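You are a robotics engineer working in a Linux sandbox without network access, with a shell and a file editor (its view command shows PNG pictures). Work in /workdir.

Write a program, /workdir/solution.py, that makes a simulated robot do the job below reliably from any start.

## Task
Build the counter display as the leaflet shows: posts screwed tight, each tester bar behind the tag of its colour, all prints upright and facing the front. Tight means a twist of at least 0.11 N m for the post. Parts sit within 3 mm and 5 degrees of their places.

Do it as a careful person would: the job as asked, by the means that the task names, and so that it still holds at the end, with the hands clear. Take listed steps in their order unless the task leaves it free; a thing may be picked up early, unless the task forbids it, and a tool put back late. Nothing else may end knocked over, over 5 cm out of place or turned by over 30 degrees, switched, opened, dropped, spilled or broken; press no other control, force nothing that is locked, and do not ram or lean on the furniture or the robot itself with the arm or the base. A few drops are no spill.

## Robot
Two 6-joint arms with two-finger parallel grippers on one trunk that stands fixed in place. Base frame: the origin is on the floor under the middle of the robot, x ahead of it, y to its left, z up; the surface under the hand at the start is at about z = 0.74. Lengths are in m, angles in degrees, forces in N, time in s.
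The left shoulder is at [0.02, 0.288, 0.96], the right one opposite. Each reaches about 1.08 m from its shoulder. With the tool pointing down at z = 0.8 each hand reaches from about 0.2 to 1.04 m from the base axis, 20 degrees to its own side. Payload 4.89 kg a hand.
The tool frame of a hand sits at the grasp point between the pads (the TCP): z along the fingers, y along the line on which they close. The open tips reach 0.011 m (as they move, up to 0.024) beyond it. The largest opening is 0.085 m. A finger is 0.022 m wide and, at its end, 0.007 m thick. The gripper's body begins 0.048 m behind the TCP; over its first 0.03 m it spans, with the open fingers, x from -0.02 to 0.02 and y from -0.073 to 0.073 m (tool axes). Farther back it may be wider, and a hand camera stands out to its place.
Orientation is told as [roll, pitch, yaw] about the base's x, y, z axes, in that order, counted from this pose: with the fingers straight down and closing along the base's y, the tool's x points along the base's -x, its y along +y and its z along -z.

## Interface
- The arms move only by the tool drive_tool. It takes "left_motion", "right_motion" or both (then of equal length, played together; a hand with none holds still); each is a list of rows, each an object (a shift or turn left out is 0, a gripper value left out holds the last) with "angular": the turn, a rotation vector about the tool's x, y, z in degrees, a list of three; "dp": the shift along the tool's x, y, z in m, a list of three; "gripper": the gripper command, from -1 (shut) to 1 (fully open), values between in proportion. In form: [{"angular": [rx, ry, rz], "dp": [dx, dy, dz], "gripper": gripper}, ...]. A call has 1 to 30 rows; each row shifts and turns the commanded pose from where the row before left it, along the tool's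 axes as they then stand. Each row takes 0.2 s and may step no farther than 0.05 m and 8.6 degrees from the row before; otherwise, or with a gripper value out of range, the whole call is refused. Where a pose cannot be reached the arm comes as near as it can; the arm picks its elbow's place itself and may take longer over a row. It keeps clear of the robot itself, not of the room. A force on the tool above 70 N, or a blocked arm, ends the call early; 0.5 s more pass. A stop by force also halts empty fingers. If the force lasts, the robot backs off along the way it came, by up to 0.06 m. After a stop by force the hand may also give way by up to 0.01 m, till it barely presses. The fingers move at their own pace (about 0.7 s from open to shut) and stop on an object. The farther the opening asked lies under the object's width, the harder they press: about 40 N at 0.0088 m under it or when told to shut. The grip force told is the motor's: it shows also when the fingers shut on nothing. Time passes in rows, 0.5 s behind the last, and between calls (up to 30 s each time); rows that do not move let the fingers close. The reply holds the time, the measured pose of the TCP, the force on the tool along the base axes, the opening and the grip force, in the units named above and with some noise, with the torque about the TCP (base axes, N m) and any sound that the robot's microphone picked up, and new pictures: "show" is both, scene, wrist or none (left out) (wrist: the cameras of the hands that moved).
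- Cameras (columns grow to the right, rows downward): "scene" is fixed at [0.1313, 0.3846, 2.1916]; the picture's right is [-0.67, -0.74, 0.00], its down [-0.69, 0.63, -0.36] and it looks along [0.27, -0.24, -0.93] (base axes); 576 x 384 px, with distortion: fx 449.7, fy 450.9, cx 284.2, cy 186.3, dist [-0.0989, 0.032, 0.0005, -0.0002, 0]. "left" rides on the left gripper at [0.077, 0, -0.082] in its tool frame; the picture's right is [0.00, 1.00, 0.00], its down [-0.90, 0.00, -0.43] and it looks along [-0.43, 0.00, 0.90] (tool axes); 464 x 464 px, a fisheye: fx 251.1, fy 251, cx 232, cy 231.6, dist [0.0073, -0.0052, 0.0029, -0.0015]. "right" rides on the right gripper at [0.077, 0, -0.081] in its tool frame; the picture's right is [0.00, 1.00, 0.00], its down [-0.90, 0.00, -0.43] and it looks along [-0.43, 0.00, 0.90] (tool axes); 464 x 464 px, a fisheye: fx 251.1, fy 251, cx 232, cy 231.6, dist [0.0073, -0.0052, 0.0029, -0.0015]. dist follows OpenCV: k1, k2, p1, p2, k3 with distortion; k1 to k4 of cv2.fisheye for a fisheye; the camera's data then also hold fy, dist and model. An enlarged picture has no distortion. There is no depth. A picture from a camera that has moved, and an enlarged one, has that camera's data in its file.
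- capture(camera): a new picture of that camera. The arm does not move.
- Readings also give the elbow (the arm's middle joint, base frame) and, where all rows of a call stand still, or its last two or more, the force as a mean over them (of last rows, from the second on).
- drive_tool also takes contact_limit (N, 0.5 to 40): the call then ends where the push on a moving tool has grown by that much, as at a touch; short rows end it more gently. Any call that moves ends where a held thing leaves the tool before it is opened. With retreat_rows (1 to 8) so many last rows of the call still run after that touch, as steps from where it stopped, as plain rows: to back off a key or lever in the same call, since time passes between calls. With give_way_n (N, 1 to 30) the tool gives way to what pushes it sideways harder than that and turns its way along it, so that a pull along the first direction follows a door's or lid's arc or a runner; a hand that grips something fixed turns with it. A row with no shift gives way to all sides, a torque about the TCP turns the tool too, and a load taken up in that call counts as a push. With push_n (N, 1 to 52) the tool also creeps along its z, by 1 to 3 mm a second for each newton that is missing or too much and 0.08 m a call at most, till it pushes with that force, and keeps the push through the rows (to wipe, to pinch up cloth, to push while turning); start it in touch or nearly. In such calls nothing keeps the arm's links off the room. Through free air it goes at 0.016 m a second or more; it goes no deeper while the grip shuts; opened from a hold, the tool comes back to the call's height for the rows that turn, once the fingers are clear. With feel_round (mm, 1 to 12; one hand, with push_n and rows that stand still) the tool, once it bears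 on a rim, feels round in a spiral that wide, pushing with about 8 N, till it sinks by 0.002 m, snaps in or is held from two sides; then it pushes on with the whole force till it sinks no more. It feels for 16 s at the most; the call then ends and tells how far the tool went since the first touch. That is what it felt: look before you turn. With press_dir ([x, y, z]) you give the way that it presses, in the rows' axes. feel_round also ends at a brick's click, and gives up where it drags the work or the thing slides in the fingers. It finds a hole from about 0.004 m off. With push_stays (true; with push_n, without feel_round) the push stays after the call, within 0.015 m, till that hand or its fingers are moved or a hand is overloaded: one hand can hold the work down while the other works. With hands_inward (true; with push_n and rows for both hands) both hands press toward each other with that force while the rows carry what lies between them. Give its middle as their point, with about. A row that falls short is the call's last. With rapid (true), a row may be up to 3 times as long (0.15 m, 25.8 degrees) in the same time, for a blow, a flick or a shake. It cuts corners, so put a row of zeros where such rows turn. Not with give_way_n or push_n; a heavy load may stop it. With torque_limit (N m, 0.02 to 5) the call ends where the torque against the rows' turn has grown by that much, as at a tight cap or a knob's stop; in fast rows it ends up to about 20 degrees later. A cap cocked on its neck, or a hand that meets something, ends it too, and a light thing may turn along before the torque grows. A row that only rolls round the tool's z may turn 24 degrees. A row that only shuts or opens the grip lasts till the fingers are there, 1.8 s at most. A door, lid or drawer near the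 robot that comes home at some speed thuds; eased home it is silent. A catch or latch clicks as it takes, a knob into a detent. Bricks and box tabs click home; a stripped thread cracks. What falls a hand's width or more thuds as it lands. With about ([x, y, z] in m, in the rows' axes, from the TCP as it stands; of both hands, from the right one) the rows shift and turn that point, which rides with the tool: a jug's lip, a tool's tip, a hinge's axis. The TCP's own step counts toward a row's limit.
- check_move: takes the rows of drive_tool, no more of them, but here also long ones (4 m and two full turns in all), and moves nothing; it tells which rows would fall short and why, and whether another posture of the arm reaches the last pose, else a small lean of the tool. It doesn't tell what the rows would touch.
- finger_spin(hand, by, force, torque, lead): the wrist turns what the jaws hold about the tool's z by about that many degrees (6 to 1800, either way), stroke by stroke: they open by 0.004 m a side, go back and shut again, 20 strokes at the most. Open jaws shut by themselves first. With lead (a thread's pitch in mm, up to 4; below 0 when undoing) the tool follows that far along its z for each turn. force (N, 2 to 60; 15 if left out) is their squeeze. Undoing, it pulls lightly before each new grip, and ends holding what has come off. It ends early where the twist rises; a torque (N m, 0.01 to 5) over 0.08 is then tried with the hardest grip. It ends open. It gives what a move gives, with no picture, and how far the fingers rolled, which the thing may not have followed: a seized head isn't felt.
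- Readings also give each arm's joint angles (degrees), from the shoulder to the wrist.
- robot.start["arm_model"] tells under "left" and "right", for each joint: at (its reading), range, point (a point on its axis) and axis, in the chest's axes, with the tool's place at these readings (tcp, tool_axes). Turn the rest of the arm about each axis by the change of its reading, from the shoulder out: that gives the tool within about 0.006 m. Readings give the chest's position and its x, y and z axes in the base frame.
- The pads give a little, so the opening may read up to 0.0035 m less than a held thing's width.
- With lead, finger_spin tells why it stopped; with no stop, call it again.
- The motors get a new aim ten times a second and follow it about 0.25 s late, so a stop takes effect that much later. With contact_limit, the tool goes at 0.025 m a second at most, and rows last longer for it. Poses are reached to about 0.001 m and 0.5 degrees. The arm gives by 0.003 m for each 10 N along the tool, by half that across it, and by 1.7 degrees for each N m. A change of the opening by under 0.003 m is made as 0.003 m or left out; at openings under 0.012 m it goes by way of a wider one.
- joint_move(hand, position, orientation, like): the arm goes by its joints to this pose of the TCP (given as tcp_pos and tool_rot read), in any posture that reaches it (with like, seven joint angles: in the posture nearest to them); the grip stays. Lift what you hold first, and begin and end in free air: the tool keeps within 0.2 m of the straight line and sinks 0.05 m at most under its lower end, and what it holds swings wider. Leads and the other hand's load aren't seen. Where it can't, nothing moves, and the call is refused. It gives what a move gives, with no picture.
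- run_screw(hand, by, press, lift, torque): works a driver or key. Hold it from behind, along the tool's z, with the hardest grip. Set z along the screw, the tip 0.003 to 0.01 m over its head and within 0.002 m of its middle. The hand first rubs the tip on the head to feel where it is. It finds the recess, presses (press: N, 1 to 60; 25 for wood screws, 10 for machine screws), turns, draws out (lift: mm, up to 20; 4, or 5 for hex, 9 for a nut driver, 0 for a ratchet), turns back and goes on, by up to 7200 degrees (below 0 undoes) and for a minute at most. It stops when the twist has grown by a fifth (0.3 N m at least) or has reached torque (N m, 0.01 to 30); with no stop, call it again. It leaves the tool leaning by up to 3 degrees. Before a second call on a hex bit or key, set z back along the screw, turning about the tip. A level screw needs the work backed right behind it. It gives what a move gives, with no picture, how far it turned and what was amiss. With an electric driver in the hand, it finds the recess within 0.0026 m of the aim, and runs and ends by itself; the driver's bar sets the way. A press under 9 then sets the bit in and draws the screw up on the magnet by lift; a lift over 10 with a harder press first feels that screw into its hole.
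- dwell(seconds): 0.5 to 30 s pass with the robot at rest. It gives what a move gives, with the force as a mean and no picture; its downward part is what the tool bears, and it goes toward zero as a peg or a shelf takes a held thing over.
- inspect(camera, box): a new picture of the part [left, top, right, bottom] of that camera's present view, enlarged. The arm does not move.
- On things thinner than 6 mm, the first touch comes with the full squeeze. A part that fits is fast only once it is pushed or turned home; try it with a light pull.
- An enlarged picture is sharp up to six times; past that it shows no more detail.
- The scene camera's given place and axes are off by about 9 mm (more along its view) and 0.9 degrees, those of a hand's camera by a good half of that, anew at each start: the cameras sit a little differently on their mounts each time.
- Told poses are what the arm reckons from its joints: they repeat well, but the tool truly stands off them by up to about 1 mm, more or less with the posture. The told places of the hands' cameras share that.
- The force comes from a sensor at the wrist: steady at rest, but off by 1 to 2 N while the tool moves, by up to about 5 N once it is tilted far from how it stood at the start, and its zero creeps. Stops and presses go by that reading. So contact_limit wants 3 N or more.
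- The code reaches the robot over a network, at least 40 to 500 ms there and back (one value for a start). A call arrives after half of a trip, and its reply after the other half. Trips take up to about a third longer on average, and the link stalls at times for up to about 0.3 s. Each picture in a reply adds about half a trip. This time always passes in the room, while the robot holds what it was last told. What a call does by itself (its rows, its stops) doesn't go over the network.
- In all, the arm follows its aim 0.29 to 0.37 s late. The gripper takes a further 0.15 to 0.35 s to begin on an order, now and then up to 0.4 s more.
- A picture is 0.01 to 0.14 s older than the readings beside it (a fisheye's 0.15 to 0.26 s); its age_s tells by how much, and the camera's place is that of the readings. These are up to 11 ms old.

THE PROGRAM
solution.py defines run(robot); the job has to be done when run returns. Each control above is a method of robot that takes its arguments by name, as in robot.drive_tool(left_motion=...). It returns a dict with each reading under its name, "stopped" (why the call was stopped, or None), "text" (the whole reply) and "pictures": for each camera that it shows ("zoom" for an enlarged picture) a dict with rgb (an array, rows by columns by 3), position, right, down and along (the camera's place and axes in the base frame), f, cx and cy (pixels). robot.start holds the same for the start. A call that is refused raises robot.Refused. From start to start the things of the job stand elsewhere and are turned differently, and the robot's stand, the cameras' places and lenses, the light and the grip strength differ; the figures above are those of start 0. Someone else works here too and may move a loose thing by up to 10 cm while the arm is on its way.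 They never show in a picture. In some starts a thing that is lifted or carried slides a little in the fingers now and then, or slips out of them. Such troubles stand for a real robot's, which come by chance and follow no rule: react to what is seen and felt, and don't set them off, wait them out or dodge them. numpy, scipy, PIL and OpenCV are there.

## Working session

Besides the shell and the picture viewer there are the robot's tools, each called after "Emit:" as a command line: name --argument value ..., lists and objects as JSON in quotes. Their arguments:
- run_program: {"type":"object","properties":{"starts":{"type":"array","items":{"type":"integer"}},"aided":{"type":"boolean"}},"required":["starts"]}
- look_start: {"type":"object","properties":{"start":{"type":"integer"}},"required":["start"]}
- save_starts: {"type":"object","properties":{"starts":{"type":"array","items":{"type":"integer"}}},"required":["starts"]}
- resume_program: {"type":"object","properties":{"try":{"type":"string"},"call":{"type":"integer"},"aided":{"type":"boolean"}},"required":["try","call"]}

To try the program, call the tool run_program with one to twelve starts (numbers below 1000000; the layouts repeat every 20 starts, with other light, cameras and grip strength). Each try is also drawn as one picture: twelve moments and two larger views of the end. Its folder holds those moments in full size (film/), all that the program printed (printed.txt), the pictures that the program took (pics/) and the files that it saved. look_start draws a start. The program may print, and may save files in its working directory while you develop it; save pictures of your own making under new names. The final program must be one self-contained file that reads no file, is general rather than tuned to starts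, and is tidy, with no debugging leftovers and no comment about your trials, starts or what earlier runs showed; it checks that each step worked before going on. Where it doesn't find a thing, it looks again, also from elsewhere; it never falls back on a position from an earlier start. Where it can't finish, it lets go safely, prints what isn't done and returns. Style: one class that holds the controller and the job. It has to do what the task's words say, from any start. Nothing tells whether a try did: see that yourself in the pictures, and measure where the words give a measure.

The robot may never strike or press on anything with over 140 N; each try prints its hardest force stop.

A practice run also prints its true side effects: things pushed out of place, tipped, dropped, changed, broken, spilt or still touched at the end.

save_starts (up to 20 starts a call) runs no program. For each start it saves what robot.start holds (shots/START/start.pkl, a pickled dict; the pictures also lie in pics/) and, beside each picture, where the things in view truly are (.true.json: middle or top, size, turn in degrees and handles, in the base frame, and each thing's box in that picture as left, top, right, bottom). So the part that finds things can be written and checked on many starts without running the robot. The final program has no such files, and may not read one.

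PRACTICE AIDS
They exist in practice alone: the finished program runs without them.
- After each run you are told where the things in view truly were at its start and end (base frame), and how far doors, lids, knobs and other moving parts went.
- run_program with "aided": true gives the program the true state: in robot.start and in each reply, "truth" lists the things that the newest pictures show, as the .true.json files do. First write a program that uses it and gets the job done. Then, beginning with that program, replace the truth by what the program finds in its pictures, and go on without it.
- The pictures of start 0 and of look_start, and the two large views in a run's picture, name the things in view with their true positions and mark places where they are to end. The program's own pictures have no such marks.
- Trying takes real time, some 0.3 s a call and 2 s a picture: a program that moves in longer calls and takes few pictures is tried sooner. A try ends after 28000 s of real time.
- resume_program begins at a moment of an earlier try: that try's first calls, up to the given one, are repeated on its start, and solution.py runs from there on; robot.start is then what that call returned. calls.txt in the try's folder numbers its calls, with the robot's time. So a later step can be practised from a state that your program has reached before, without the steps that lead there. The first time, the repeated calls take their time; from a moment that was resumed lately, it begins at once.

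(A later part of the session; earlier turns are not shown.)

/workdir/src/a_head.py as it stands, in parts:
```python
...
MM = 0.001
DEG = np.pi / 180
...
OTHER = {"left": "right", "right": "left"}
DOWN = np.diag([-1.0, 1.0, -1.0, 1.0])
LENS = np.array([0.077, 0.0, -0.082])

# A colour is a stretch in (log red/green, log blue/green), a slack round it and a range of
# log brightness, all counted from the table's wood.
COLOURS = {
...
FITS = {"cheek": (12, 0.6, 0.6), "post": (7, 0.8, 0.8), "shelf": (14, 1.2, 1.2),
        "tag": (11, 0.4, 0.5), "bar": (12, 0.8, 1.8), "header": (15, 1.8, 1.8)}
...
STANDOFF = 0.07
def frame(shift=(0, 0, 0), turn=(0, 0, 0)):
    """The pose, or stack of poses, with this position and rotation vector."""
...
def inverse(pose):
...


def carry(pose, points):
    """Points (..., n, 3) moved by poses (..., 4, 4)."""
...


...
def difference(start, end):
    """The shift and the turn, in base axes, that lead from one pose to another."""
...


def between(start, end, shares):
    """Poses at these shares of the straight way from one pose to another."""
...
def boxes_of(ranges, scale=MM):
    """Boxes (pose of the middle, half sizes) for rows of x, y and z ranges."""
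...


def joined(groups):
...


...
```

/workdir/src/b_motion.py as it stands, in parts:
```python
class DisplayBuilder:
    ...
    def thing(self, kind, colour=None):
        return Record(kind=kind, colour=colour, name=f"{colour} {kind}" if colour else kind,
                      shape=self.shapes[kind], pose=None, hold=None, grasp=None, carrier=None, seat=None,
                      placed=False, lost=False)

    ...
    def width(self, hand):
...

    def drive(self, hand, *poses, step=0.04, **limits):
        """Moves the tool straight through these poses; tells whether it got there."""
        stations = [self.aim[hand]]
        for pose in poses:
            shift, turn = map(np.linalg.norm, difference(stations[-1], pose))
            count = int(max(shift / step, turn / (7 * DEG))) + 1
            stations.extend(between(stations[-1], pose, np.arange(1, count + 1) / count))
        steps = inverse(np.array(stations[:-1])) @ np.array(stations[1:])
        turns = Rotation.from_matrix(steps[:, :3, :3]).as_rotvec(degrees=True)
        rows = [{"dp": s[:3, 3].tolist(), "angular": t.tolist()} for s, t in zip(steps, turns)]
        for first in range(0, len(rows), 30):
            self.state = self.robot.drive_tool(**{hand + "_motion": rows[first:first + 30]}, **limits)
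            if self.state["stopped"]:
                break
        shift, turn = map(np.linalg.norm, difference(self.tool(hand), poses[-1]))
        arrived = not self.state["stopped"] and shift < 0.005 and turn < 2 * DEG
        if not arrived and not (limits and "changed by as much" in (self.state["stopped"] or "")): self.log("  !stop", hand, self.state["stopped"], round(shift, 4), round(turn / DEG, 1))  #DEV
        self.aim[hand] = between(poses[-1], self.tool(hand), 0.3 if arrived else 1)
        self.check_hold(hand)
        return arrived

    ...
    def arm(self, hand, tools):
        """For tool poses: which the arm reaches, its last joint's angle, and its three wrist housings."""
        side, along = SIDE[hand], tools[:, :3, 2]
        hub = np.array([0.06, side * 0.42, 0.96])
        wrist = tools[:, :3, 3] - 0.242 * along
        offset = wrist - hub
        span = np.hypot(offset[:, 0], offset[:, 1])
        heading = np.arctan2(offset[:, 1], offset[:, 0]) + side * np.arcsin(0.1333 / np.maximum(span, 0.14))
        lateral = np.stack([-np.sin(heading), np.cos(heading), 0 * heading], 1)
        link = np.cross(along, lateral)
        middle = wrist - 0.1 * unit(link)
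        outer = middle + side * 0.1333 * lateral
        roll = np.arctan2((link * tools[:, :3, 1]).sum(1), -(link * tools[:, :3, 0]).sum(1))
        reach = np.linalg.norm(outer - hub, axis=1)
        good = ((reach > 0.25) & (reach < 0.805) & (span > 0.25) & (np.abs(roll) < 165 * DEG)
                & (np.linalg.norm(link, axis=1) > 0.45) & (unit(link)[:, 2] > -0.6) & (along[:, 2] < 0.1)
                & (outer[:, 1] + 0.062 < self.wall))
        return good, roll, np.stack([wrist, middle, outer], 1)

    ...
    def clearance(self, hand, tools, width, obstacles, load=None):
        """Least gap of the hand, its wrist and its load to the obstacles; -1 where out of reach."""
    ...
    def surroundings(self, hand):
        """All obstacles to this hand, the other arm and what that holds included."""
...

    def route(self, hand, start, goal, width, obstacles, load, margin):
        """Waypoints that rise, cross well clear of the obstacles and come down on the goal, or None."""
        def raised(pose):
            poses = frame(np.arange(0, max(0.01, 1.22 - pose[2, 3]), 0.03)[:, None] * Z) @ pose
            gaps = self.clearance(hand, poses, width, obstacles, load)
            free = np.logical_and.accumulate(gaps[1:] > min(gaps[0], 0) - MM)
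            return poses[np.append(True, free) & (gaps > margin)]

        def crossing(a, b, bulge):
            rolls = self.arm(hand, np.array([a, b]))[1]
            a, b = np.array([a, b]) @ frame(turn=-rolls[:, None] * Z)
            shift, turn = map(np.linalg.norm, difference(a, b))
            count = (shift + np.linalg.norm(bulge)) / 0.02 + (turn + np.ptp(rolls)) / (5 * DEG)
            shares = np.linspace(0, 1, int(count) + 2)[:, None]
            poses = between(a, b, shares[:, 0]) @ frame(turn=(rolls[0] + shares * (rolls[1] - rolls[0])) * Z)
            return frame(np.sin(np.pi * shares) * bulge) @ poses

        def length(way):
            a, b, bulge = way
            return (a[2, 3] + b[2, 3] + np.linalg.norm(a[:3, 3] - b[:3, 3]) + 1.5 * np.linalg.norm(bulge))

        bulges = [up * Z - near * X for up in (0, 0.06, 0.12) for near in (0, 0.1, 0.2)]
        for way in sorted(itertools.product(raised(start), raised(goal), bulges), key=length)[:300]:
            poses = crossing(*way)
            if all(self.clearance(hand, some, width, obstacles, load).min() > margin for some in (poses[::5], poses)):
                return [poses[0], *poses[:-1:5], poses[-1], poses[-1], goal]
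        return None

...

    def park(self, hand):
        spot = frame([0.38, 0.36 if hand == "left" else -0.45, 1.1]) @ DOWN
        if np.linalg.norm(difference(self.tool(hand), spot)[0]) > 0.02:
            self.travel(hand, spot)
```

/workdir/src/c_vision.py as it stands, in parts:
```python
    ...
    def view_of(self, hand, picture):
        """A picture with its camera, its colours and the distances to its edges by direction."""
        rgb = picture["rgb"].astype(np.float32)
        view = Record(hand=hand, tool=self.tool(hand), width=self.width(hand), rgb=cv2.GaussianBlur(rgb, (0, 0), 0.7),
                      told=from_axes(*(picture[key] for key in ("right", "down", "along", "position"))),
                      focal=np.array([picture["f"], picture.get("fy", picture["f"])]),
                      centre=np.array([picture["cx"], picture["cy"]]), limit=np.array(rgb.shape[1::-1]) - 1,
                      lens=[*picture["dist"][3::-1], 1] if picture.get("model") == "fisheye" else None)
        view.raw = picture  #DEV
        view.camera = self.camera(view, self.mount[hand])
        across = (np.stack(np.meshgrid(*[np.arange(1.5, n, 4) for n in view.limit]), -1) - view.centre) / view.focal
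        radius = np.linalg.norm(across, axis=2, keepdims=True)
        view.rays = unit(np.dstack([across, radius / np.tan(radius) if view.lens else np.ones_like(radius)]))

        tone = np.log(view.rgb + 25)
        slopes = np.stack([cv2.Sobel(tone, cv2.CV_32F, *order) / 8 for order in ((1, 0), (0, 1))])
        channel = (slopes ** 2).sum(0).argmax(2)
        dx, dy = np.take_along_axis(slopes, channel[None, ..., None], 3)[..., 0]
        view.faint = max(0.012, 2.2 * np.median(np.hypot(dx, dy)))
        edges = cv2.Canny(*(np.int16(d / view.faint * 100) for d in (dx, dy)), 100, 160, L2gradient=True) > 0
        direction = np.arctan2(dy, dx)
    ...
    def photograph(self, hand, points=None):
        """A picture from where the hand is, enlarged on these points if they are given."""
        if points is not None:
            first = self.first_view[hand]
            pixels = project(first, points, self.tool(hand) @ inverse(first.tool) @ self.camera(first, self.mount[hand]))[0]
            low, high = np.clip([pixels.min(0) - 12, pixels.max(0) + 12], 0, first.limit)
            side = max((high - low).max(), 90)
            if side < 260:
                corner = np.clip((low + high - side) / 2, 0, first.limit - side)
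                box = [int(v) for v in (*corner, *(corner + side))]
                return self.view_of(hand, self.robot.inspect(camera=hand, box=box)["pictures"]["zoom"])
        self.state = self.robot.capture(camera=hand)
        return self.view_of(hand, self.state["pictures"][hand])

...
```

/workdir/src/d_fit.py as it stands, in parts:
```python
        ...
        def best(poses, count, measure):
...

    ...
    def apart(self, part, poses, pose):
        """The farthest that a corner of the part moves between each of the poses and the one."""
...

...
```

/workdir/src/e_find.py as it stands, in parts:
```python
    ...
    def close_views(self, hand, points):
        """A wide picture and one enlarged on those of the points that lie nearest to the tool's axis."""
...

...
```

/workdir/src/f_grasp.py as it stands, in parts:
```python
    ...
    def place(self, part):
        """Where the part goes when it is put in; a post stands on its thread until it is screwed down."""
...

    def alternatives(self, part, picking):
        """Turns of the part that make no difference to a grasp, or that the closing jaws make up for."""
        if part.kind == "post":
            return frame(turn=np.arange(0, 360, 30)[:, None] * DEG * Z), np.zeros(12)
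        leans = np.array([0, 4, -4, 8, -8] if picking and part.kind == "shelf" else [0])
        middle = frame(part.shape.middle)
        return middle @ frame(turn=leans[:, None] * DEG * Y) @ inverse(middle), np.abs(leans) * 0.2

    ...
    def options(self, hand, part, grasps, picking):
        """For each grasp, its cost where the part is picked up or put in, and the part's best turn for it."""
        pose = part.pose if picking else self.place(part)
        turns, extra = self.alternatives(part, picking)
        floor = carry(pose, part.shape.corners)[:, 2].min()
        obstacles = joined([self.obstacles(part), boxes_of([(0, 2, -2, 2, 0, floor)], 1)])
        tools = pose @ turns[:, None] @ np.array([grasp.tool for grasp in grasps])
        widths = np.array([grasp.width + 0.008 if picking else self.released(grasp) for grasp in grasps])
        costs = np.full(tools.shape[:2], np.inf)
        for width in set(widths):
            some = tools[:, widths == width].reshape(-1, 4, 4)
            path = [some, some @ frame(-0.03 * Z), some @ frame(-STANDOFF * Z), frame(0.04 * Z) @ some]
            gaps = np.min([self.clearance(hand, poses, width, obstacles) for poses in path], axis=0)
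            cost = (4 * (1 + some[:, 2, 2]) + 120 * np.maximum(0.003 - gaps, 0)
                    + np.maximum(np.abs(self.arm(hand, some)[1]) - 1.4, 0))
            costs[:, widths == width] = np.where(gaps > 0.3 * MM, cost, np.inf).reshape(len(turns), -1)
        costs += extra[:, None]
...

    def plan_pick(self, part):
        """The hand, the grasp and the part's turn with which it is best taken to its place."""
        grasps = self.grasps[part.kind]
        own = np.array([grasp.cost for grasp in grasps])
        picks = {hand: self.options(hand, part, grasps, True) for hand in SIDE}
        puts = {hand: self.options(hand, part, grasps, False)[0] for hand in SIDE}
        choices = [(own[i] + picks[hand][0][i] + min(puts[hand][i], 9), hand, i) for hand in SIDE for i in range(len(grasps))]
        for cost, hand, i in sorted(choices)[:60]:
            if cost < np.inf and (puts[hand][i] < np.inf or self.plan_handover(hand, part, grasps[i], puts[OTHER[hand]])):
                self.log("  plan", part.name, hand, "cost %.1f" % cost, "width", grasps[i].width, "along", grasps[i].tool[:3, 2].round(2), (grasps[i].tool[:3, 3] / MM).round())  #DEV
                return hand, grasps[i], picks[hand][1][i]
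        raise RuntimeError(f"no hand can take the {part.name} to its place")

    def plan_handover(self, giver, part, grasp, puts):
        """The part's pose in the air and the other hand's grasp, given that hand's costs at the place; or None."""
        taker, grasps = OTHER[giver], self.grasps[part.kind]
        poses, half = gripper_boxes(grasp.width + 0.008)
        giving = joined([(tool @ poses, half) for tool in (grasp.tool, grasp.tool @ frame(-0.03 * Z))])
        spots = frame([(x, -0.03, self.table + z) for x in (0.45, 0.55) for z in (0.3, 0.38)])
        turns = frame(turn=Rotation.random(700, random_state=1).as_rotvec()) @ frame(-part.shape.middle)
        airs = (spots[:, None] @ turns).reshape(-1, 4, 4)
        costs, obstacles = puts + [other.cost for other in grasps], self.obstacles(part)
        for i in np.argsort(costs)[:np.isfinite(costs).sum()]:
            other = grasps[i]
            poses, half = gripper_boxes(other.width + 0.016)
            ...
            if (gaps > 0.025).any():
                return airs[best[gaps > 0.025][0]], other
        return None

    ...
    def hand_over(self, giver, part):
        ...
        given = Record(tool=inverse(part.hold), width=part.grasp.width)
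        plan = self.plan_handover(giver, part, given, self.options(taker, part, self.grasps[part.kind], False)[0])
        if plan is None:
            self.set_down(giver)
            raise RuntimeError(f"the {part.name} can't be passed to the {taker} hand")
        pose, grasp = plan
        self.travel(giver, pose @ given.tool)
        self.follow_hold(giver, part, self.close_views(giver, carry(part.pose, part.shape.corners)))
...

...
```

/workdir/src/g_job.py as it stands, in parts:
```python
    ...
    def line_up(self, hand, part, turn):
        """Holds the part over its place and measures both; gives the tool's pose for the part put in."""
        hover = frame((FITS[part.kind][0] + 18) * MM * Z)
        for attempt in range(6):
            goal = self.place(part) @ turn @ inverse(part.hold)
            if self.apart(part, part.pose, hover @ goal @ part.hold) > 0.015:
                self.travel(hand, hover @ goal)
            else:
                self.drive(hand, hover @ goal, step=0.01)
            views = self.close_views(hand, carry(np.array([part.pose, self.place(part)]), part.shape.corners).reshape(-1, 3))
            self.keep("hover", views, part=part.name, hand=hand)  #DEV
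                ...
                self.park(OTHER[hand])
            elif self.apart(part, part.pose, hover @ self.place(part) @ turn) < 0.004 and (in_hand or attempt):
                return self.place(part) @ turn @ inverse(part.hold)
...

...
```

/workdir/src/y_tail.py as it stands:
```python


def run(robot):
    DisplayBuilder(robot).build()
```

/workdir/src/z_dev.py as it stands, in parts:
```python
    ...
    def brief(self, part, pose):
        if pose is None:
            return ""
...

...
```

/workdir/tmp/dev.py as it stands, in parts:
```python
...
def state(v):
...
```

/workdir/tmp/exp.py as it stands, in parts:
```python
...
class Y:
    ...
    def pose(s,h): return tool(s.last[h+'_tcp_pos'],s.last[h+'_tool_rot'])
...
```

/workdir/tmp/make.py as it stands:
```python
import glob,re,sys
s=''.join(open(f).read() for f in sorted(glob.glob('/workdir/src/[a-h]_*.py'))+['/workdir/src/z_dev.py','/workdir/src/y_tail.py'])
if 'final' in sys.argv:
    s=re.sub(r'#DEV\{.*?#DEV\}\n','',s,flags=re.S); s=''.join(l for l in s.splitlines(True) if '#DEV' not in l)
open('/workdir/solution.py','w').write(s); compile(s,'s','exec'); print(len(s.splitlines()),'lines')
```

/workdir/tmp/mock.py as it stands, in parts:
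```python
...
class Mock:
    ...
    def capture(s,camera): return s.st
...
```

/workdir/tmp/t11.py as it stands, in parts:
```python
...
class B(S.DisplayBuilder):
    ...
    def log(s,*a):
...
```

```bash
cd /workdir/src; python - <<'E'
p='b_motion.py'; s=open(p).read()
a=s.index("    def route("); b=s.index("    def park(")
s=s[:a]+'''    def route(self, hand, start, goal, width, obstacles, load=None):
        """Waypoints that rise, cross well clear of the obstacles and come down on the goal, or None."""
        obstacles = joined([obstacles, boxes_of([(0, 2, -2, 2, 0, self.table + 0.02)], 1)])

        def raised(pose, margin):
            poses = frame(np.arange(0, max(0.01, 1.22 - pose[2, 3]), 0.03)[:, None] * Z) @ pose
            gaps = self.clearance(hand, poses, width, obstacles, load)
            free = np.logical_and.accumulate(gaps[1:] > min(gaps[0], 0) - MM)
            return poses[np.append(True, free) & (gaps > margin)]

        def crossing(a, b, bulge):
            rolls = self.arm(hand, np.array([a, b]))[1]
            a, b = np.array([a, b]) @ frame(turn=-rolls[:, None] * Z)
            shift, turn = map(np.linalg.norm, difference(a, b))
            count = (shift + np.linalg.norm(bulge)) / 0.02 + (turn + np.ptp(rolls)) / (5 * DEG)
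            shares = np.linspace(0, 1, int(count) + 2)[:, None]
            poses = between(a, b, shares[:, 0]) @ frame(turn=(rolls[0] + shares * (rolls[1] - rolls[0])) * Z)
            return frame(np.sin(np.pi * shares) * bulge) @ poses

        def length(way):
            a, b, bulge = way
            return a[2, 3] + b[2, 3] + np.linalg.norm(a[:3, 3] - b[:3, 3]) + 1.5 * np.linalg.norm(bulge)

        bulges = [up * Z - near * X for up in (0, 0.06, 0.12) for near in (0, 0.1, 0.2)]
        for margin in (0.025, 0.015, 0.006):
            for way in sorted(itertools.product(raised(start, margin), raised(goal, margin), bulges), key=length)[:300]:
                poses = crossing(*way)
                if all(self.clearance(hand, some, width, obstacles, load).min() > margin for some in (poses[::5], poses)):
                    return [poses[0], *poses[:-1:5], poses[-1], poses[-1], goal]
        return None

    def load(self, part, hold):
        return hold @ part.shape.boxes[0], part.shape.boxes[1]

    def travel(self, hand, goal):
        """Takes the hand, with what it holds, to this pose round all known obstacles."""
        part = self.held[hand]
        way = self.route(hand, self.tool(hand), goal, self.width(hand), self.surroundings(hand),
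                         part and self.load(part, part.hold))
        if way is None:
            raise RuntimeError(f"no free way for the {hand} hand")
        if not self.drive(hand, *way):
            raise RuntimeError(f"the {hand} hand was stopped on its way")

'''+s[b:]
s=s.replace('''        spot = frame([0.38, 0.36 if hand == "left" else -0.45, 1.1]) @ DOWN
        if np.linalg.norm(difference(self.tool(hand), spot)[0]) > 0.02:
            self.travel(hand, spot)''','''        if np.linalg.norm(difference(self.tool(hand), PARKED[hand])[0]) > 0.02:
            self.travel(hand, PARKED[hand])''')
open(p,'w').write(s)
p='a_head.py'; s=open(p).read()
s=s.replace('''LENS = np.array([0.077, 0.0, -0.082])
''','''LENS = np.array([0.077, 0.0, -0.082])
HUB = {"left": np.array([0.06, 0.42, 0.96]), "right": np.array([0.06, -0.42, 0.96])}
PARKING = {"left": (0.38, 0.36, 1.1), "right": (0.38, -0.45, 1.1)}
''')
open(p,'w').write(s)
p='b_motion.py'; s=open(p).read()
s=s.replace('''        side, along = SIDE[hand], tools[:, :3, 2]
        hub = np.array([0.06, side * 0.42, 0.96])
''','''        side, hub, along = SIDE[hand], HUB[hand], tools[:, :3, 2]
''')
s=s.replace('''        if np.linalg.norm(difference(self.tool(hand), PARKED[hand])[0]) > 0.02:
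            self.travel(hand, PARKED[hand])''','''        if np.linalg.norm(self.tool(hand)[:3, 3] - PARKING[hand]) > 0.02:
            self.travel(hand, frame(PARKING[hand]) @ DOWN)''')
s=s.replace("placed=False, lost=False)","placed=False, lost=False, tried=[])")
open(p,'w').write(s)
p='f_grasp.py'; s=open(p).read()
s=s.replace('''            cost = (4 * (1 + some[:, 2, 2]) + 120 * np.maximum(0.003 - gaps, 0)
                    + np.maximum(np.abs(self.arm(hand, some)[1]) - 1.4, 0))
''','''            _, roll, housings = self.arm(hand, some)
            cost = (4 * (1 + some[:, 2, 2]) + 120 * np.maximum(0.003 - gaps, 0) + np.maximum(np.abs(roll) - 1.4, 0)
                    + 6 * np.maximum(np.linalg.norm(housings[:, 2] - HUB[hand], axis=1) - 0.74, 0))
''')
a=s.index("    def plan_pick("); b=s.index("    def plan_handover(")
s=s[:a]+'''    def plan_pick(self, part):
        """The hand, the grasp and the part's turn with which it is best taken to its place."""
        grasps, obstacles = self.grasps[part.kind], self.obstacles(part)
        picks = {hand: self.options(hand, part, grasps, True) for hand in SIDE}
        puts = {hand: self.options(hand, part, grasps, False) for hand in SIDE}
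        choices = [(grasp.cost + picks[hand][0][i] + min(puts[hand][0][i], 9) + 0.3 * part.tried.count((hand, i)), hand, i)
                   for hand in SIDE for i, grasp in enumerate(grasps) if picks[hand][0][i] < np.inf]
        for cost, hand, i in sorted(choices)[:60]:
            grasp, turn = grasps[i], picks[hand][1][i]
            tool = part.pose @ turn @ grasp.tool
            if puts[hand][0][i] < np.inf:
                onward = self.hover(part) @ puts[hand][1][i]
            else:
                onward = self.plan_handover(hand, part, grasp, puts[OTHER[hand]][0])[0]
            if (onward is not None
                    and self.route(hand, self.tool(hand), tool @ frame(-STANDOFF * Z), grasp.width + 0.02, self.obstacles())
                    and self.route(hand, frame(0.03 * Z) @ tool, onward @ grasp.tool, grasp.width, obstacles,
                                   self.load(part, inverse(grasp.tool)))):
                self.log("  plan", part.name, hand, "cost %.1f" % cost, "width", grasp.width, "along", grasp.tool[:3, 2].round(2), (grasp.tool[:3, 3] / MM).round())  #DEV
                part.tried.append((hand, i))
                return hand, grasp, turn
        raise RuntimeError(f"no hand can take the {part.name} to its place")

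'''+s[b:]
s=s.replace("given that hand's costs at the place; or None.","given that hand's costs at the place.").replace("                return airs[best[gaps > 0.025][0]], other\n        return None","                return airs[best[gaps > 0.025][0]], other\n        return None, None")
s=s.replace("        plan = self.plan_handover(giver","        pose, grasp = self.plan_handover(giver").replace("        if plan is None:","        if pose is None:").replace("        pose, grasp = plan\n","")
s=s.replace('''    def alternatives(''','''    def hover(self, part):
        return frame((FITS[part.kind][0] + 18) * MM * Z) @ self.place(part)

    def alternatives(''')
open(p,'w').write(s)
p='g_job.py'; s=open(p).read()
a=s.index("        hover = frame((FITS"); b=s.index("            views = self.close_views(hand, carry(np.array")
s=s[:a]+'''        for attempt in range(6):
            tool = self.hover(part) @ turn @ inverse(part.hold)
            if self.apart(part, part.pose, tool @ part.hold) > 0.015:
                self.travel(hand, tool)
            else:
                self.drive(hand, tool, step=0.01)
'''+s[b:]
s=s.replace("hover @ self.place(part) @ turn)","self.hover(part) @ turn)")
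open(p,'w').write(s)
E
cd ../tmp; (python t11.py 0 1 2 3 4 5 6 7 8 9 > o1.txt 2>&1 & python t11.py 10 11 12 13 14 15 16 17 18 19 > o2.txt 2>&1; wait); cat o1.txt o2.txt | cut -c1-200; python make.py
```

```text
0 [0.59 0.03] 196 1848 5 shelf:l0.6/0
1 [0.54 0.13] 187 1665 5
2 [ 0.69 -0.02] 193 1809 5 mint bar:r0.6/0 rose bar:r0.6/0 header:r0.7/14
3 [ 0.59 -0.02] 197 1873 5   TROUBLE no free way for the left hand rose bar:r0.6/0
4 [ 0.59 -0.02] 197 1872 5 mint tag:r0.8/0   TROUBLE no free way for the left hand rose bar:r0.6/0
5 [ 0.74 -0.02] 193 1794 4 mint bar:r0.6/0 rose bar:r0.6/0 header:r1.6/30
6 [0.6  0.09] 193 1772 5
7 [ 0.59 -0.02] 197 1869 5   TROUBLE no free way for the left hand rose bar:r0.6/0
8 [0.69 0.08] 206 2022 4 post:r0.6/14 header:r10.6/90 HANDOVER
9 [ 0.59 -0.02] 198 1899 5   TROUBLE no free way for the left hand rose bar:r0.6/0
10 [0.59 0.03] 195 1833 5
11 [0.64 0.03] 199 1922 5 rose bar:r0.6/0 header:r0.7/0
12 [ 0.74 -0.02] 194 1817 5 mint bar:r0.6/0 rose bar:r0.6/0 header:r1.7/30
13 [ 0.69 -0.02] 193 1841 5 shelf:l0.6/0 mint tag:r0.6/0 mint bar:r0.6/0 rose bar:r0.6/0 header:r1.6/0
14 [0.64 0.13] 194 1820 4 header:l0.6/14
15 [ 0.59 -0.02] 198 1895 5   TROUBLE no free way for the left hand rose bar:r0.6/0
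16 [0.64 0.08] 197 1907 5
17 [0.69 0.13] 195 1878 4 header:r1.2/30
18 [0.64 0.08] 194 1836 5 header:l1.4/14
19 [0.64 0.03] 197 1915 5
1322 lines
```

```bash
cd /workdir/src; python - <<'E'
p='f_grasp.py'; s=open(p).read()
s=s.replace('''axis=1) - 0.74, 0))
''','''axis=1) - 0.74, 0)
                    + 10 * np.maximum(-SIDE[hand] * some[:, 1, 3] - 0.22, 0))
''')
open(p,'w').write(s)
E
cd ../tmp; python t11.py 3 7 | cut -c1-200; python make.py
```

```text
3 [ 0.59 -0.02] 191 1731 4 mint bar:r0.6/0 rose bar:r0.6/0
7 [ 0.59 -0.02] 191 1726 4 mint bar:r0.6/0 rose bar:r0.6/0
1323 lines
```

Emit:
run_program --starts '[0]'

```text
start 0: the program crashed; ended at 21 s after 7 calls; force stops 0; side effects: none; picture: runs/018_start0/film.png
truly, at the start (base frame, m): stepped cheek middle [0.558, 0.281, 0.801], turned -91.0 degrees; stepped cheek middle [0.557, 0.234, 0.801], turned -91.0 degrees; display shelf middle [0.512, 0.472, 0.757], turned -176.0 degrees; tester soap bar middle [0.501, -0.224, 0.78], turned -89.0 degrees; scent tag middle [0.614, -0.324, 0.763], turned -89.0 degrees; tester soap bar middle [0.613, -0.223, 0.78], turned -89.0 degrees; scent tag middle [0.502, -0.325, 0.763], turned -89.0 degrees; display shelf middle [0.56, 0.355, 0.757], turned -1.0 degrees; tester soap bar middle [0.557, -0.224, 0.78], turned -89.0 degrees; scent tag middle [0.446, -0.326, 0.763], turned -89.0 degrees; tester soap bar middle [0.445, -0.225, 0.78], turned -89.0 degrees; scent tag middle [0.558, -0.325, 0.763], turned -89.0 degrees; header sign middle [0.787, -0.341, 0.785], turned -102.0 degrees; post middle [0.462, -0.393, 0.851], turned 91.0 degrees; post middle [0.542, -0.392, 0.851], turned 91.0 degrees; display base middle [0.593, 0.03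, 0.756], turned -90.0 degrees
truly, at the end (base frame, m): stepped cheek middle [0.558, 0.281, 0.801], turned -91.0 degrees; stepped cheek middle [0.557, 0.234, 0.801], turned -91.0 degrees; display shelf middle [0.512, 0.472, 0.757], turned -176.0 degrees; tester soap bar middle [0.501, -0.224, 0.78], turned -89.0 degrees; scent tag middle [0.614, -0.324, 0.763], turned -89.0 degrees; tester soap bar middle [0.613, -0.223, 0.78], turned -89.0 degrees; scent tag middle [0.502, -0.325, 0.763], turned -89.0 degrees; display shelf middle [0.56, 0.355, 0.757], turned -1.0 degrees; tester soap bar middle [0.557, -0.224, 0.78], turned -89.0 degrees; scent tag middle [0.446, -0.326, 0.763], turned -89.0 degrees; tester soap bar middle [0.445, -0.225, 0.78], turned -89.0 degrees; scent tag middle [0.558, -0.325, 0.763], turned -89.0 degrees; header sign middle [0.787, -0.341, 0.785], turned -102.0 degrees; post middle [0.462, -0.393, 0.851], turned 91.0 degrees; post middle [0.542, -0.392, 0.851], turned 91.0 degrees; display base middle [0.593, 0.03, 0.756], turned -90.0 degrees
   0   base 0.80 [594.6  26.2 749.8] [ 0.  -0.  -0.4]
Traceback (most recent call last):
  File "solution.py", line 1323, in run
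    DisplayBuilder(robot).build()
    ~~~~~~~~~~~~~~~~~~~~~~~~~~~^^
  File "solution.py", line 1286, in build
    self.find_base()
    ~~~~~~~~~~~~~~^^
  File "solution.py", line 881, in find_base
    if self.calibrate(hand, 4 + attempt):
       ~~~~~~~~~~~~~~^^^^^^^^^^^^^^^^^^^
  File "solution.py", line 793, in calibrate
    views = self.viewpoints(hand, carry(base.pose, base.shape.corners), 0.35, count)
  File "solution.py", line 563, in viewpoints
    views.append(self.photograph(hand, points))
                 ~~~~~~~~~~~~~~~^^^^^^^^^^^^^^
  File "solution.py", line 537, in photograph
    return self.view_of(hand, self.state["pictures"][hand])
           ~~~~~~~~~~~~^^^^^^^^^^^^^^^^^^^^^^^^^^^^^^^^^^^^
  File "solution.py", line 490, in view_of
    view = Record(hand=hand, tool=self.tool(hand), width=self.width(hand), rgb=cv2.GaussianBlur(rgb, (0, 0), 0.7),
                                  ~~~~~~~~~^^^^^^
  File "solution.py", line 347, in tool
    turn = Rotation.from_euler("xyz", self.state[hand + "_tool_rot"], degrees=True).as_rotvec()
                                      ~~~~~~~~~~^^^^^^^^^^^^^^^^^^^^
KeyError: 'left_tool_rot'
```

```bash
cd /workdir/src; python - <<'E'
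p='c_vision.py'; s=open(p).read()
s=s.replace('''        self.state = self.robot.capture(camera=hand)
        return self.view_of(hand, self.state["pictures"][hand])''','''        return self.view_of(hand, self.robot.capture(camera=hand)["pictures"][hand])''')
s=s.replace('''        view.raw = picture  #DEV
''','''        view.raw = picture  #DEV
        if hand in self.first_view:  #DEV
            off = difference(view.tool, view.told @ inverse(self.first_view[hand].told) @ self.first_view[hand].tool)[0] / MM  #DEV
            if np.linalg.norm(off) > 0.25: self.log("  camera off tool", off.round(2))  #DEV
''')
open(p,'w').write(s)
p='b_motion.py'; s=open(p).read()
s=s.replace('''        for first in range(0, len(rows), 30):''','''        rows += [] if limits else [{"dp": [0, 0, 0]}] * 2
        for first in range(0, len(rows), 30):''')
open(p,'w').write(s)
E
cd ../tmp; python make.py
```

```text
1326 lines
```

Emit:
run_program --starts '[0]'

```text
start 0: the program ran to its end; ended at 2832 s after 787 calls; force stops 0; side effects: none; picture: runs/019_start0/film.png
truly, at the start (base frame, m): stepped cheek middle [0.558, 0.281, 0.801], turned -91.0 degrees; stepped cheek middle [0.557, 0.234, 0.801], turned -91.0 degrees; display shelf middle [0.512, 0.472, 0.757], turned -176.0 degrees; tester soap bar middle [0.501, -0.224, 0.78], turned -89.0 degrees; scent tag middle [0.614, -0.324, 0.763], turned -89.0 degrees; tester soap bar middle [0.613, -0.223, 0.78], turned -89.0 degrees; scent tag middle [0.502, -0.325, 0.763], turned -89.0 degrees; display shelf middle [0.56, 0.355, 0.757], turned -1.0 degrees; tester soap bar middle [0.557, -0.224, 0.78], turned -89.0 degrees; scent tag middle [0.446, -0.326, 0.763], turned -89.0 degrees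; tester soap bar middle [0.445, -0.225, 0.78], turned -89.0 degrees; scent tag middle [0.558, -0.325, 0.763], turned -89.0 degrees; header sign middle [0.787, -0.341, 0.785], turned -102.0 degrees; post middle [0.462, -0.393, 0.851], turned 91.0 degrees; post middle [0.542, -0.392, 0.851], turned 91.0 degrees; display base middle [0.593, 0.03, 0.756], turned -90.0 degrees
truly, at the end (base frame, m): stepped cheek middle [0.57, -0.106, 0.797], turned -90.0 degrees; stepped cheek middle [0.569, 0.166, 0.797], turned -90.0 degrees; display shelf middle [0.605, 0.031, 0.843], turned -90.0 degrees; tester soap bar middle [0.545, 0.092, 0.81], turned -90.0 degrees; scent tag middle [0.514, 0.093, 0.794], turned -90.0 degrees; tester soap bar middle [0.545, -0.029, 0.817], turned -90.0 degrees; scent tag middle [0.514, -0.035, 0.794], turned -89.0 degrees; display shelf middle [0.534, 0.03, 0.783], turned -90.0 degrees; tester soap bar middle [0.616, 0.101, 0.877], turned -90.0 degrees; scent tag middle [0.585, 0.094, 0.854], turned -90.0 degrees; tester soap bar middle [0.616, -0.04, 0.877], turned -90.0 degrees; scent tag middle [0.585, -0.034, 0.854], turned -90.0 degrees; header sign middle [0.787, -0.341, 0.785], turned -102.0 degrees; post middle [0.674, -0.079, 0.861], turned 99.0 degrees; post middle [0.673, 0.141, 0.861], turned 63.0 degrees; shelf board middle [0.56, 0.349, 0.75], turned -91.0 degrees
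 camera off tool [ 0.56 -0.64 -0.58]
2515   search oat bar 0.10 [ 378.1 -176.2  773.5] [  -0.     0.  -156.4]
2515   search oat bar 0.22 [452.  158.2 761.3] [ 1.  90.  -1.1]
2537   camera off tool [ 0.19 -1.06  0.05]
2542   camera off tool [-0.11 -1.54  0.13]
2545   camera off tool [ 0.06 -1.52 -0.43]
2553   camera off tool [-0.55 -0.49  0.06]
2553   search oat bar 0.07 [753.1 -81.7 782.4] [ -0.   -0.  129.8]
2553   search oat bar 0.27 [726.9 156.2 755.2] [ 127.1    0.4 -127.1]
2553   TROUBLE the oat bar is nowhere to be seen
2584   camera off tool [ 0.24  0.23 -0.06]
2588   camera off tool [0.07 0.5  0.37]
2594   camera off tool [ 0.39 -0.41 -0.15]
2594   search oat bar 0.27 [ 587.7 -155.2  753.2] [-69.8  68.9  69.8]
2604   camera off tool [-0.69 -0.1  -0.1 ]
2608   camera off tool [ 0.34 -0.55  0.04]
2613   camera off tool [1.21 0.77 0.37]
2613   search oat bar 0.29 [ 622.1 -135.8  781.4] [  0.    0.  -89.3]
2635   camera off tool [-1.2  -0.72  0.22]
2638   camera off tool [-1.17 -1.04  0.06]
2643   camera off tool [-0.74 -0.55 -0.35]
2643   search oat bar 0.19 [439.9 209.8 769.7] [  0.    0.  -91.7]
2643   search oat bar 0.28 [679.1 505.6 752.6] [ 69.8  68.9 -69.8]
2671   camera off tool [ 0.07  0.   -0.25]
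2677   camera off tool [-0.67  0.32  0.43]
2680   camera off tool [-0.5  -1.43  0.19]
2685   camera off tool [ 0.31 -0.91 -0.08]
2685   search oat bar 0.18 [ 460.6 -145.4  774.3] [-0.  -0.  90.9]
2685   search oat bar 0.24 [ 690.2 -441.9  753.1] [ 69.1  69.4 -69.1]
2709   camera off tool [-0.47  0.08 -0.33]
2714   camera off tool [ 0.37 -0.83 -0.43]
2718   camera off tool [ 1.7  -0.45  0.12]
2722   camera off tool [ 1.05 -0.17 -0.29]
2722   search oat bar 0.19 [ 677.9 -423.   773.9] [ -0.    0.  -89.1]
2722   search oat bar 0.00 
2752   camera off tool [-0.35 -0.3   0.05]
2757   camera off tool [ 0.18 -1.49 -0.29]
2762   camera off tool [-0.6  -1.57 -0.17]
2767   camera off tool [ 0.42 -0.63 -0.5 ]
2767   search oat bar 0.18 [473.   98.4 783.4] [  -0.     0.  -174.6]
2767   search oat bar 0.23 [451.6 153.5 762.1] [ 0.8 90.  -0.8]
2792   camera off tool [ 0.42 -0.8  -0.24]
2796   camera off tool [-0.02 -1.64  0.05]
2800   camera off tool [-0.04 -1.52 -0.34]
2808   camera off tool [-0.7  -0.33 -0.03]
2808   search oat bar 0.08 [736.2 -60.3 778.4] [ -0.   -0.  -47.1]
2808   search oat bar 0.27 [726.9 156.3 754.4] [ 127.1    0.4 -127.1]
2808   TROUBLE the oat bar is nowhere to be seen
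Stopped: the oat bar is nowhere to be seen. Not done: oat bar, header
```

```bash
cd /workdir/runs/019_start0; grep -v "camera off" printed.txt | head -175 | cut -c1-110 | sed 's/  */ /g; s/\[ /[/g; s/ \]/]/g'
```

```text
 0 base 0.80 [594.6 26.2 749.8] [0. -0. -0.4]
 27 calibrated left [-0.14 0.05 -1.57 -0.52 0.9 -0.35 -0.09 0.18 1.13 0. 0. 0.09] 0.113 [0.5928
 55 calibrated right [0.68 0.03 -1.63 0. 1.15 -0.69 0.06 0.03 0.44 0. 0. 0.13] 0.143 [0.594
 75 search shelf 0.80 [512.2 471.7 756.4] [1.1 1.1 -86.3]
 75 search shelf 0.73 [559.5 354.2 756.6] [0.9 -1.1 88.6]
 75 search cheek 0.60 [557.6 279.8 800.8] [0. 0. -1.6]
 75 search cheek 0.53 [556.3 233. 800.3] [0.1 0. -1.5]
 124 search post 0.74 [543.4 -392. 852.8] [0.1 0.1 178.6]
 124 search post 0.64 [463.6 -393.8 852.6] [0. 0.1 -0.7]
 124 search mint bar 0.54 [501.2 -224.7 782.7] [0. 0. -179.6]
 124 search rose bar 0.51 [613.6 -223. 783.6] [-0. -0. 1.8]
 124 search charcoal bar 0.50 [557.1 -224.1 782.] [0. -0. 1.1]
 124 search oat bar 0.44 [443.7 -226. 769.7] [-0.1 0. -178.8]
 124 search mint tag 0.59 [615.2 -324. 764.9] [0. -0. -178.7]
 124 search rose tag 0.58 [502.9 -325.8 765.] [0. -0. -179.1]
 124 search charcoal tag 0.45 [407.6 -257.6 755.8] [0. 0. 1.4]
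 124 search oat tag 0.48 [559. -324.7 765.] [0. -0. -179.2]
 170 search header 0.63 [788.5 -341.7 787.6] [-0. -0.3 -11.6]
 170 == cheek
 170 plan cheek left cost 0.0 width 0.01 along [0. 0. -1.] [22. 0. 88.]
 187 follow cheek 0.63 [0.2 0.7 0.6] [0. -0. 0.1]
 193 shut left 0.01 40.0 [0.5, 1.0, 0.2]
 198 hold cheek 0.58 [-0.3 -0.4 0.5] [0.2 -0.1 0.1]
 198 follow base 0.71 [-2.3 -0.9 -1.5] [0.1 0.1 -0.5]
 204 peck [0. 0.] [0.4 0.2 0.5] [-0.2, 1.4, 0.7]
 207 seated cheek 0.68 [0.5 0.1 -0.2] [0.1 -0.2 -0.1]
 207 == cheek
 207 plan cheek left cost 0.0 width 0.01 along [0. 0. -1.] [22. 0. 88.]
 212 follow cheek 0.60 [-0. 0.4 0.4] [-0.2 -0. 0.4]
 218 shut left 0.01 40.1 [0.7, 0.7, 0.5]
 226 hold cheek 0.55 [-0.3 -0.1 0.5] [0.3 0.6 -0.4]
 226 follow base 0.70 [0.4 0.1 0.1] [-0. -0. 0.1]
 231 peck [0. 0.] [0.7 -0.2 0.4] [0.0, 0.8, 0.5]
 235 seated cheek 0.68 [0.3 -0. 0.5] [0.1 -0.1 0.3]
 235 == post
 235 plan post right cost 0.1 width 0.022 along [0. 0. -1.] [-0. 0. 178.]
 246 follow post 0.72 [0.5 1. -0.] [-0. 0. 0.]
 253 shut right 0.0216 39.7 [-1.2, 0.5, 0.6]
 261 hold post 0.61 [0.4 0.4 -0.5] [0.1 0.1 0.]
 261 follow base 0.73 [2.3 0.7 1.1] [-0.1 -0. 0.3]
 266 peck [0. 0.] [-0. 0.6 -0.5] [-1.0, 1.1, -1.5]
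 270 seated post 0.59 [-0.7 1.1 -0.4] [0.1 0.2 -0.]
 284 follow post 0.64 [-2.8 0.1 -1.7] [0.1 -0.2 0.3]
 353 spin 1070.0 None [0.6728 0.141 0.9403]
 398 spin 352.0 the twist at the wrist rose to the torque asked for [0.6731 0.1412 0.9389]
 402 seated post 0.63 [-2.6 0. -0.9] [0.1 -0.2 -0.3]
 402 == post
 402 plan post right cost 0.0 width 0.022 along [0. 0. -1.] [-0. 0. 178.]
 412 follow post 0.65 [0.4 1.7 -0.] [-0.1 0. -1.8]
 418 shut right 0.0216 39.6 [-0.6, 0.5, 0.7]
 426 hold post 0.65 [0.3 -0.2 0.] [-0.2 -0. -0.]
 426 follow base 0.80 [-1.5 -0.1 0.6] [-0.1 0. 0.3]
 431 peck [0. 0.] [0.3 0.8 -1.1] [-0.3, 0.9, 0.8]
 434 seated post 0.60 [-0.2 0.4 -0.8] [0.1 0.1 0.]
 440 follow post 0.64 [0. 0.1 -0.9] [0.1 0.1 -0.]
 509 spin 1030.0 None [0.674 -0.0792 0.9416]
 555 spin 414.0 the twist at the wrist rose to the torque asked for [0.6735 -0.0799 0.9414]
 559 seated post 0.61 [-1.1 0.7 -0.1] [0. 0.1 -1.1]
 559 == shelf
 559 plan shelf left cost 0.0 width 0.056 along [0. -0. -1.] [0. 0. 23.]
 570 follow shelf 0.69 [-0.4 0.3 1.1] [-0.8 0.2 0.1]
 577 shut left 0.0559 39.5 [-0.5, 0.2, 1.0]
 585 hold shelf 0.71 [-0.3 -1. -0.] [-0.1 0.2 -0.1]
 585 follow base 0.56 [-2.2 -0.5 -2.] [0.2 -0.1 -0.6]
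 588 hold shelf 0.75 [0.1 0.1 0.] [0.1 0.2 -0.]
 588 follow base 0.60 [0. 0.1 0.2] [-0. -0. 0.]
 594 peck [0. 0.] [0.3 -0.1 0.3] [0.3, 0.0, 0.9]
 597 seated shelf 0.73 [0.2 -0.4 0.1] [0.1 0.2 -0.1]
 597 == shelf
 597 plan shelf left cost 0.6 width 0.056 along [0. -0. -1.] [0. 0. 23.]
 605 follow shelf 0.70 [-0.8 -0.3 1.3] [-0.5 0.1 0.]
 612 shut left 0.0559 39.4 [0.2, 0.6, 0.4]
 622 hold shelf 0.69 [-0.3 -0.6 0.1] [0.3 -0.3 0.]
 622 follow base 0.66 [-0.2 0.2 1.2] [0. 0. 0.]
 628 peck [0. 0.] [-0. 0.1 -0.6] [0.1, -0.7, 0.7]
 632 seated shelf 0.77 [-0.2 0. -1.] [-0.1 0.4 0.]
 632 == mint tag
 632 plan mint tag right cost 0.3 width 0.006 along [0. -0. -1.] [0. 0. 39.]
 646 follow mint tag 0.81 [-0.6 1.1 1.3] [0.5 0.1 -0.2]
 651 shut right 0.0059 38.7 [-0.8, 0.7, 0.6]
 659 hold mint tag 0.63 [0.1 0.5 -0.2] [-0.2 0. 0.6]
 659 follow shelf 0.66 [0.6 1. 1.6] [-0. -0. 0.4]
 664 peck [0. 0.] [-0. 0.2 8.9] [-1.2, 0.8, 0.8]
 666 push [0.6 0.2 -0.8] [-2.1, 0.0, 5.8]
 670 seated mint tag 0.81 [0.9 0.1 -1.2] [-1.1 -0.1 -0.6]
 670 == rose tag
 670 plan rose tag right cost 0.3 width 0.006 along [0. -0. -1.] [0. 0. 39.]
 678 follow rose tag 0.84 [-0.3 1.5 1.4] [0.3 -0.1 0.2]
 684 shut right 0.0059 38.7 [-3.0, 0.6, 0.5]
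 690 hold rose tag 0.51 [0.5 0.1 -0.4] [0.2 -0. 0.2]
 690 follow shelf 0.64 [-0.4 -0.4 0.2] [-0.1 -0. -0.1]
 696 peck [0. 0.] [-0. -0.1 -0.8] [-0.8, 0.9, 1.7]
 700 seated rose tag 0.80 [-0.1 -0.3 -0.1] [-0.3 0. 0.2]
 700 == charcoal tag
 700 plan charcoal tag right cost 0.5 width 0.006 along [0. -0. -1.] [0. 0. 42.]
 705 follow charcoal tag 0.25 [0.2 -0.4 -0.] [0. -0. -0.3]
 721 search charcoal tag 0.49 [448.3 -326.5 765.6] [0.1 0. -178.8]
 721 plan charcoal tag right cost 0.3 width 0.006 along [0. -0. -1.] [0. 0. 39.]
 743 follow charcoal tag 0.62 [-1.7 0.6 1.3] [0.5 -0.1 -0.]
 749 shut right 0.0059 38.3 [-1.2, 0.9, 0.8]
 757 hold charcoal tag 0.63 [-0.3 1.3 -1.8] [0.8 0.1 1.1]
 757 follow shelf 0.70 [1.1 2.2 1.5] [-0. -0. 0.4]
 761 peck [0. 0.] [-0.5 -0.2 8.8] [-1.5, 0.9, 1.2]
 763 push [0.2 0.4 -1.4] [-2.2, 1.0, 6.2]
 767 seated charcoal tag 0.66 [0.1 -0.5 -0.1] [0.1 0.3 -0.5]
 767 == oat tag
 767 plan oat tag right cost 0.3 width 0.006 along [0. -0. -1.] [0. 0. 39.]
 775 follow oat tag 0.79 [-0.5 0.8 1.5] [0.2 0.1 0.3]
 781 shut right 0.0059 38.6 [-1.2, 0.7, 0.5]
 787 hold oat tag 0.56 [-0. 0.7 -0.7] [0.5 0.1 0.4]
 787 follow shelf 0.66 [-0.8 -0.2 0.1] [-0.1 0. 0.1]
 793 peck [0. 0.] [0.2 0. -0.9] [-1.4, 0.6, 1.1]
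 797 seated oat tag 0.75 [-0.1 0. -0.6] [-0.4 -0.3 0.2]
 797 == mint bar
 797 plan mint bar right cost 0.5 width 0.021 along [0. -0. -1.] [0. 0. 72.]
 803 follow mint bar 0.50 [0.4 6.8 -0.7] [-0.2 0. 0.7]
 809 shut right 0.0213 39.8 [-0.8, 0.3, 0.8]
 816 hold mint bar 0.52 [-0.3 -4.3 5.6] [-1.3 0.6 0.4]
 816 follow shelf 0.64 [0.7 -0.1 -0.1] [-0. 0. -0.]
 818 hold mint bar 0.42 [0. -0. -0.5] [0.1 -0. 0.1]
 818 follow shelf 0.55 [0.2 0.1 0.1] [0. 0. 0.]
 824 peck [0. 0.] [-0.2 0.4 4.] [-0.7, 0.7, -1.3]
 826 push [0. 0.2 3.1] [-0.9, 0.7, 1.7]
 829 seated mint bar 0.61 [0.4 0.3 -0.7] [0.6 0.4 -0.3]
 829 == rose bar
 829 plan rose bar left cost 0.5 width 0.021 along [0. -0. -1.] [0. 0. 72.]
 844 follow rose bar 0.52 [-1.1 -4.3 -1.5] [0.2 0.3 -0.7]
 850 shut left 0.0213 39.7 [-0.5, -0.3, 0.8]
 856 hold rose bar 0.46 [-0.7 -0.1 -2.3] [-7.6 0.6 -0.2]
 856 follow shelf 0.48 [-0.3 -0.9 -1.7] [0. -0. -0.3]
 859 hold rose bar 0.45 [0.1 -0.3 0.4] [-0. 0.2 -0.1]
 859 follow shelf 0.52 [0.1 -0.1 -0.4] [-0. 0. -0.]
 864 peck [0. 0.] [-0.4 -0.1 11.8] [-0.1, 0.3, -0.1]
 866 peck [0.6 0.] [0.6 0. 11.2] [0.0, 0.3, -0.4]
 870 peck [-0.4 0.4] [-0.3 0.7 4.6] [0.1, 0.1, 1.5]
 871 push [0.1 0.8 3.9] [0.1, -0.4, 2.6]
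 874 seated rose bar 0.55 [1.8 -2.6 -1.9] [2.3 -0.6 -0.2]
 874 == charcoal bar
 874 plan charcoal bar left cost 0.0 width 0.021 along [0. -0. -1.] [0. 0. 68.]
 880 follow charcoal bar 0.50 [-0.5 -5. -2.5] [-0.1 -0.1 -0.3]
 886 shut left 0.0213 40.0 [-0.7, 0.1, 0.7]
 893 hold charcoal bar 0.51 [0. -2.7 -1.3] [-3.7 -0.1 0.]
 893 follow shelf 0.57 [0.5 -1.3 -1.2] [-0.1 -0. -0.4]
 896 hold charcoal bar 0.52 [0.5 -0.1 -0.3] [-0.1 -0. -0.]
 896 follow shelf 0.53 [0.4 0. -0.8] [-0. -0. -0.1]
 901 peck [0. 0.] [0.6 -0.5 3.8] [0.5, 0.1, -0.6]
 903 push [0.6 -0.9 1.6] [-0.2, -0.7, 1.7]
 906 seated charcoal bar 0.52 [-0.1 -0.3 -2.2] [0.4 -0.1 0.2]
 906 == oat bar
 906 plan oat bar right cost 0.0 width 0.021 along [0. -0. -1.] [0. 0. 68.]
 919 follow oat bar 0.47 [1.2 2.2 -0.6] [-0.4 -0.1 0.]
 925 shut right 0.0208 40.0 [-0.7, 0.5, 0.5]
 931 hold oat bar 0.38 [0.4 9.9 6.2] [13.1 -0.6 0.7]
 931 follow shelf 0.55 [-0.7 1.1 0.7] [-0.1 0. 0.6]
 935 hold oat bar 0.40 [0.3 -0.7 1.9] [0.2 -0.1 -0.4]
 935 follow shelf 0.45 [0.1 0.3 0.2] [-0. 0. -0.1]
 940 peck [0. 0.] [0.6 -0.2 4.] [0.1, 0.6, -0.8]
 942 push [0.4 -0.1 -0.3] [-0.1, -1.2, 5.6]
 946 seated oat bar 0.63 [-0.5 1.2 -3.4] [-4.7 -0.4 -0.4]
 962 seated oat bar 0.33 [0.6 -3.8 1.] [0.2 -1.8 -0.8]
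 962 TROUBLE the oat bar doesn't sit in its place
 978 search oat bar 0.26 [597.4 -154.8 753.6] [-69.8 68.9 69.8]
1000 search oat bar 0.27 [625.5 -135.4 783.9] [0. -0. 90.5]
1032 search oat bar 0.19 [462.2 209.8 771.3] [-0. -0. 88.6]
1032 search oat bar 0.26 [678.8 505.4 752.7] [69.5 69.1 -69.5]
1073 search oat bar 0.19 [438.4 -145. 772.7] [0. 0. -88.9]
1073 search oat bar 0.23 [692.5 -442.3 752.4] [71.8 67.6 -71.8]
1109 search oat bar 0.18 [669.8 -422.1 775.6] [-0. 0. -88.9]
1109 search oat bar 0.27 [649.6 -470.2 748.4] [0.3 90. -0.3]
1154 search oat bar 0.00 
1154 search oat bar 0.22 [456. 154.2 760.7] [0.2 90. -0.2]
1190 search oat bar 0.10 [815.5 99.5 773.2] [-0. 0. 80.4]
1190 search oat bar 0.28 [727.3 155.7 757.8] [127. 0.6 -127.]
1190 TROUBLE the oat bar is nowhere to be seen
1230 search oat bar 0.27 [578. -155.2 754.1] [-70.1 68.8 70.1]
```

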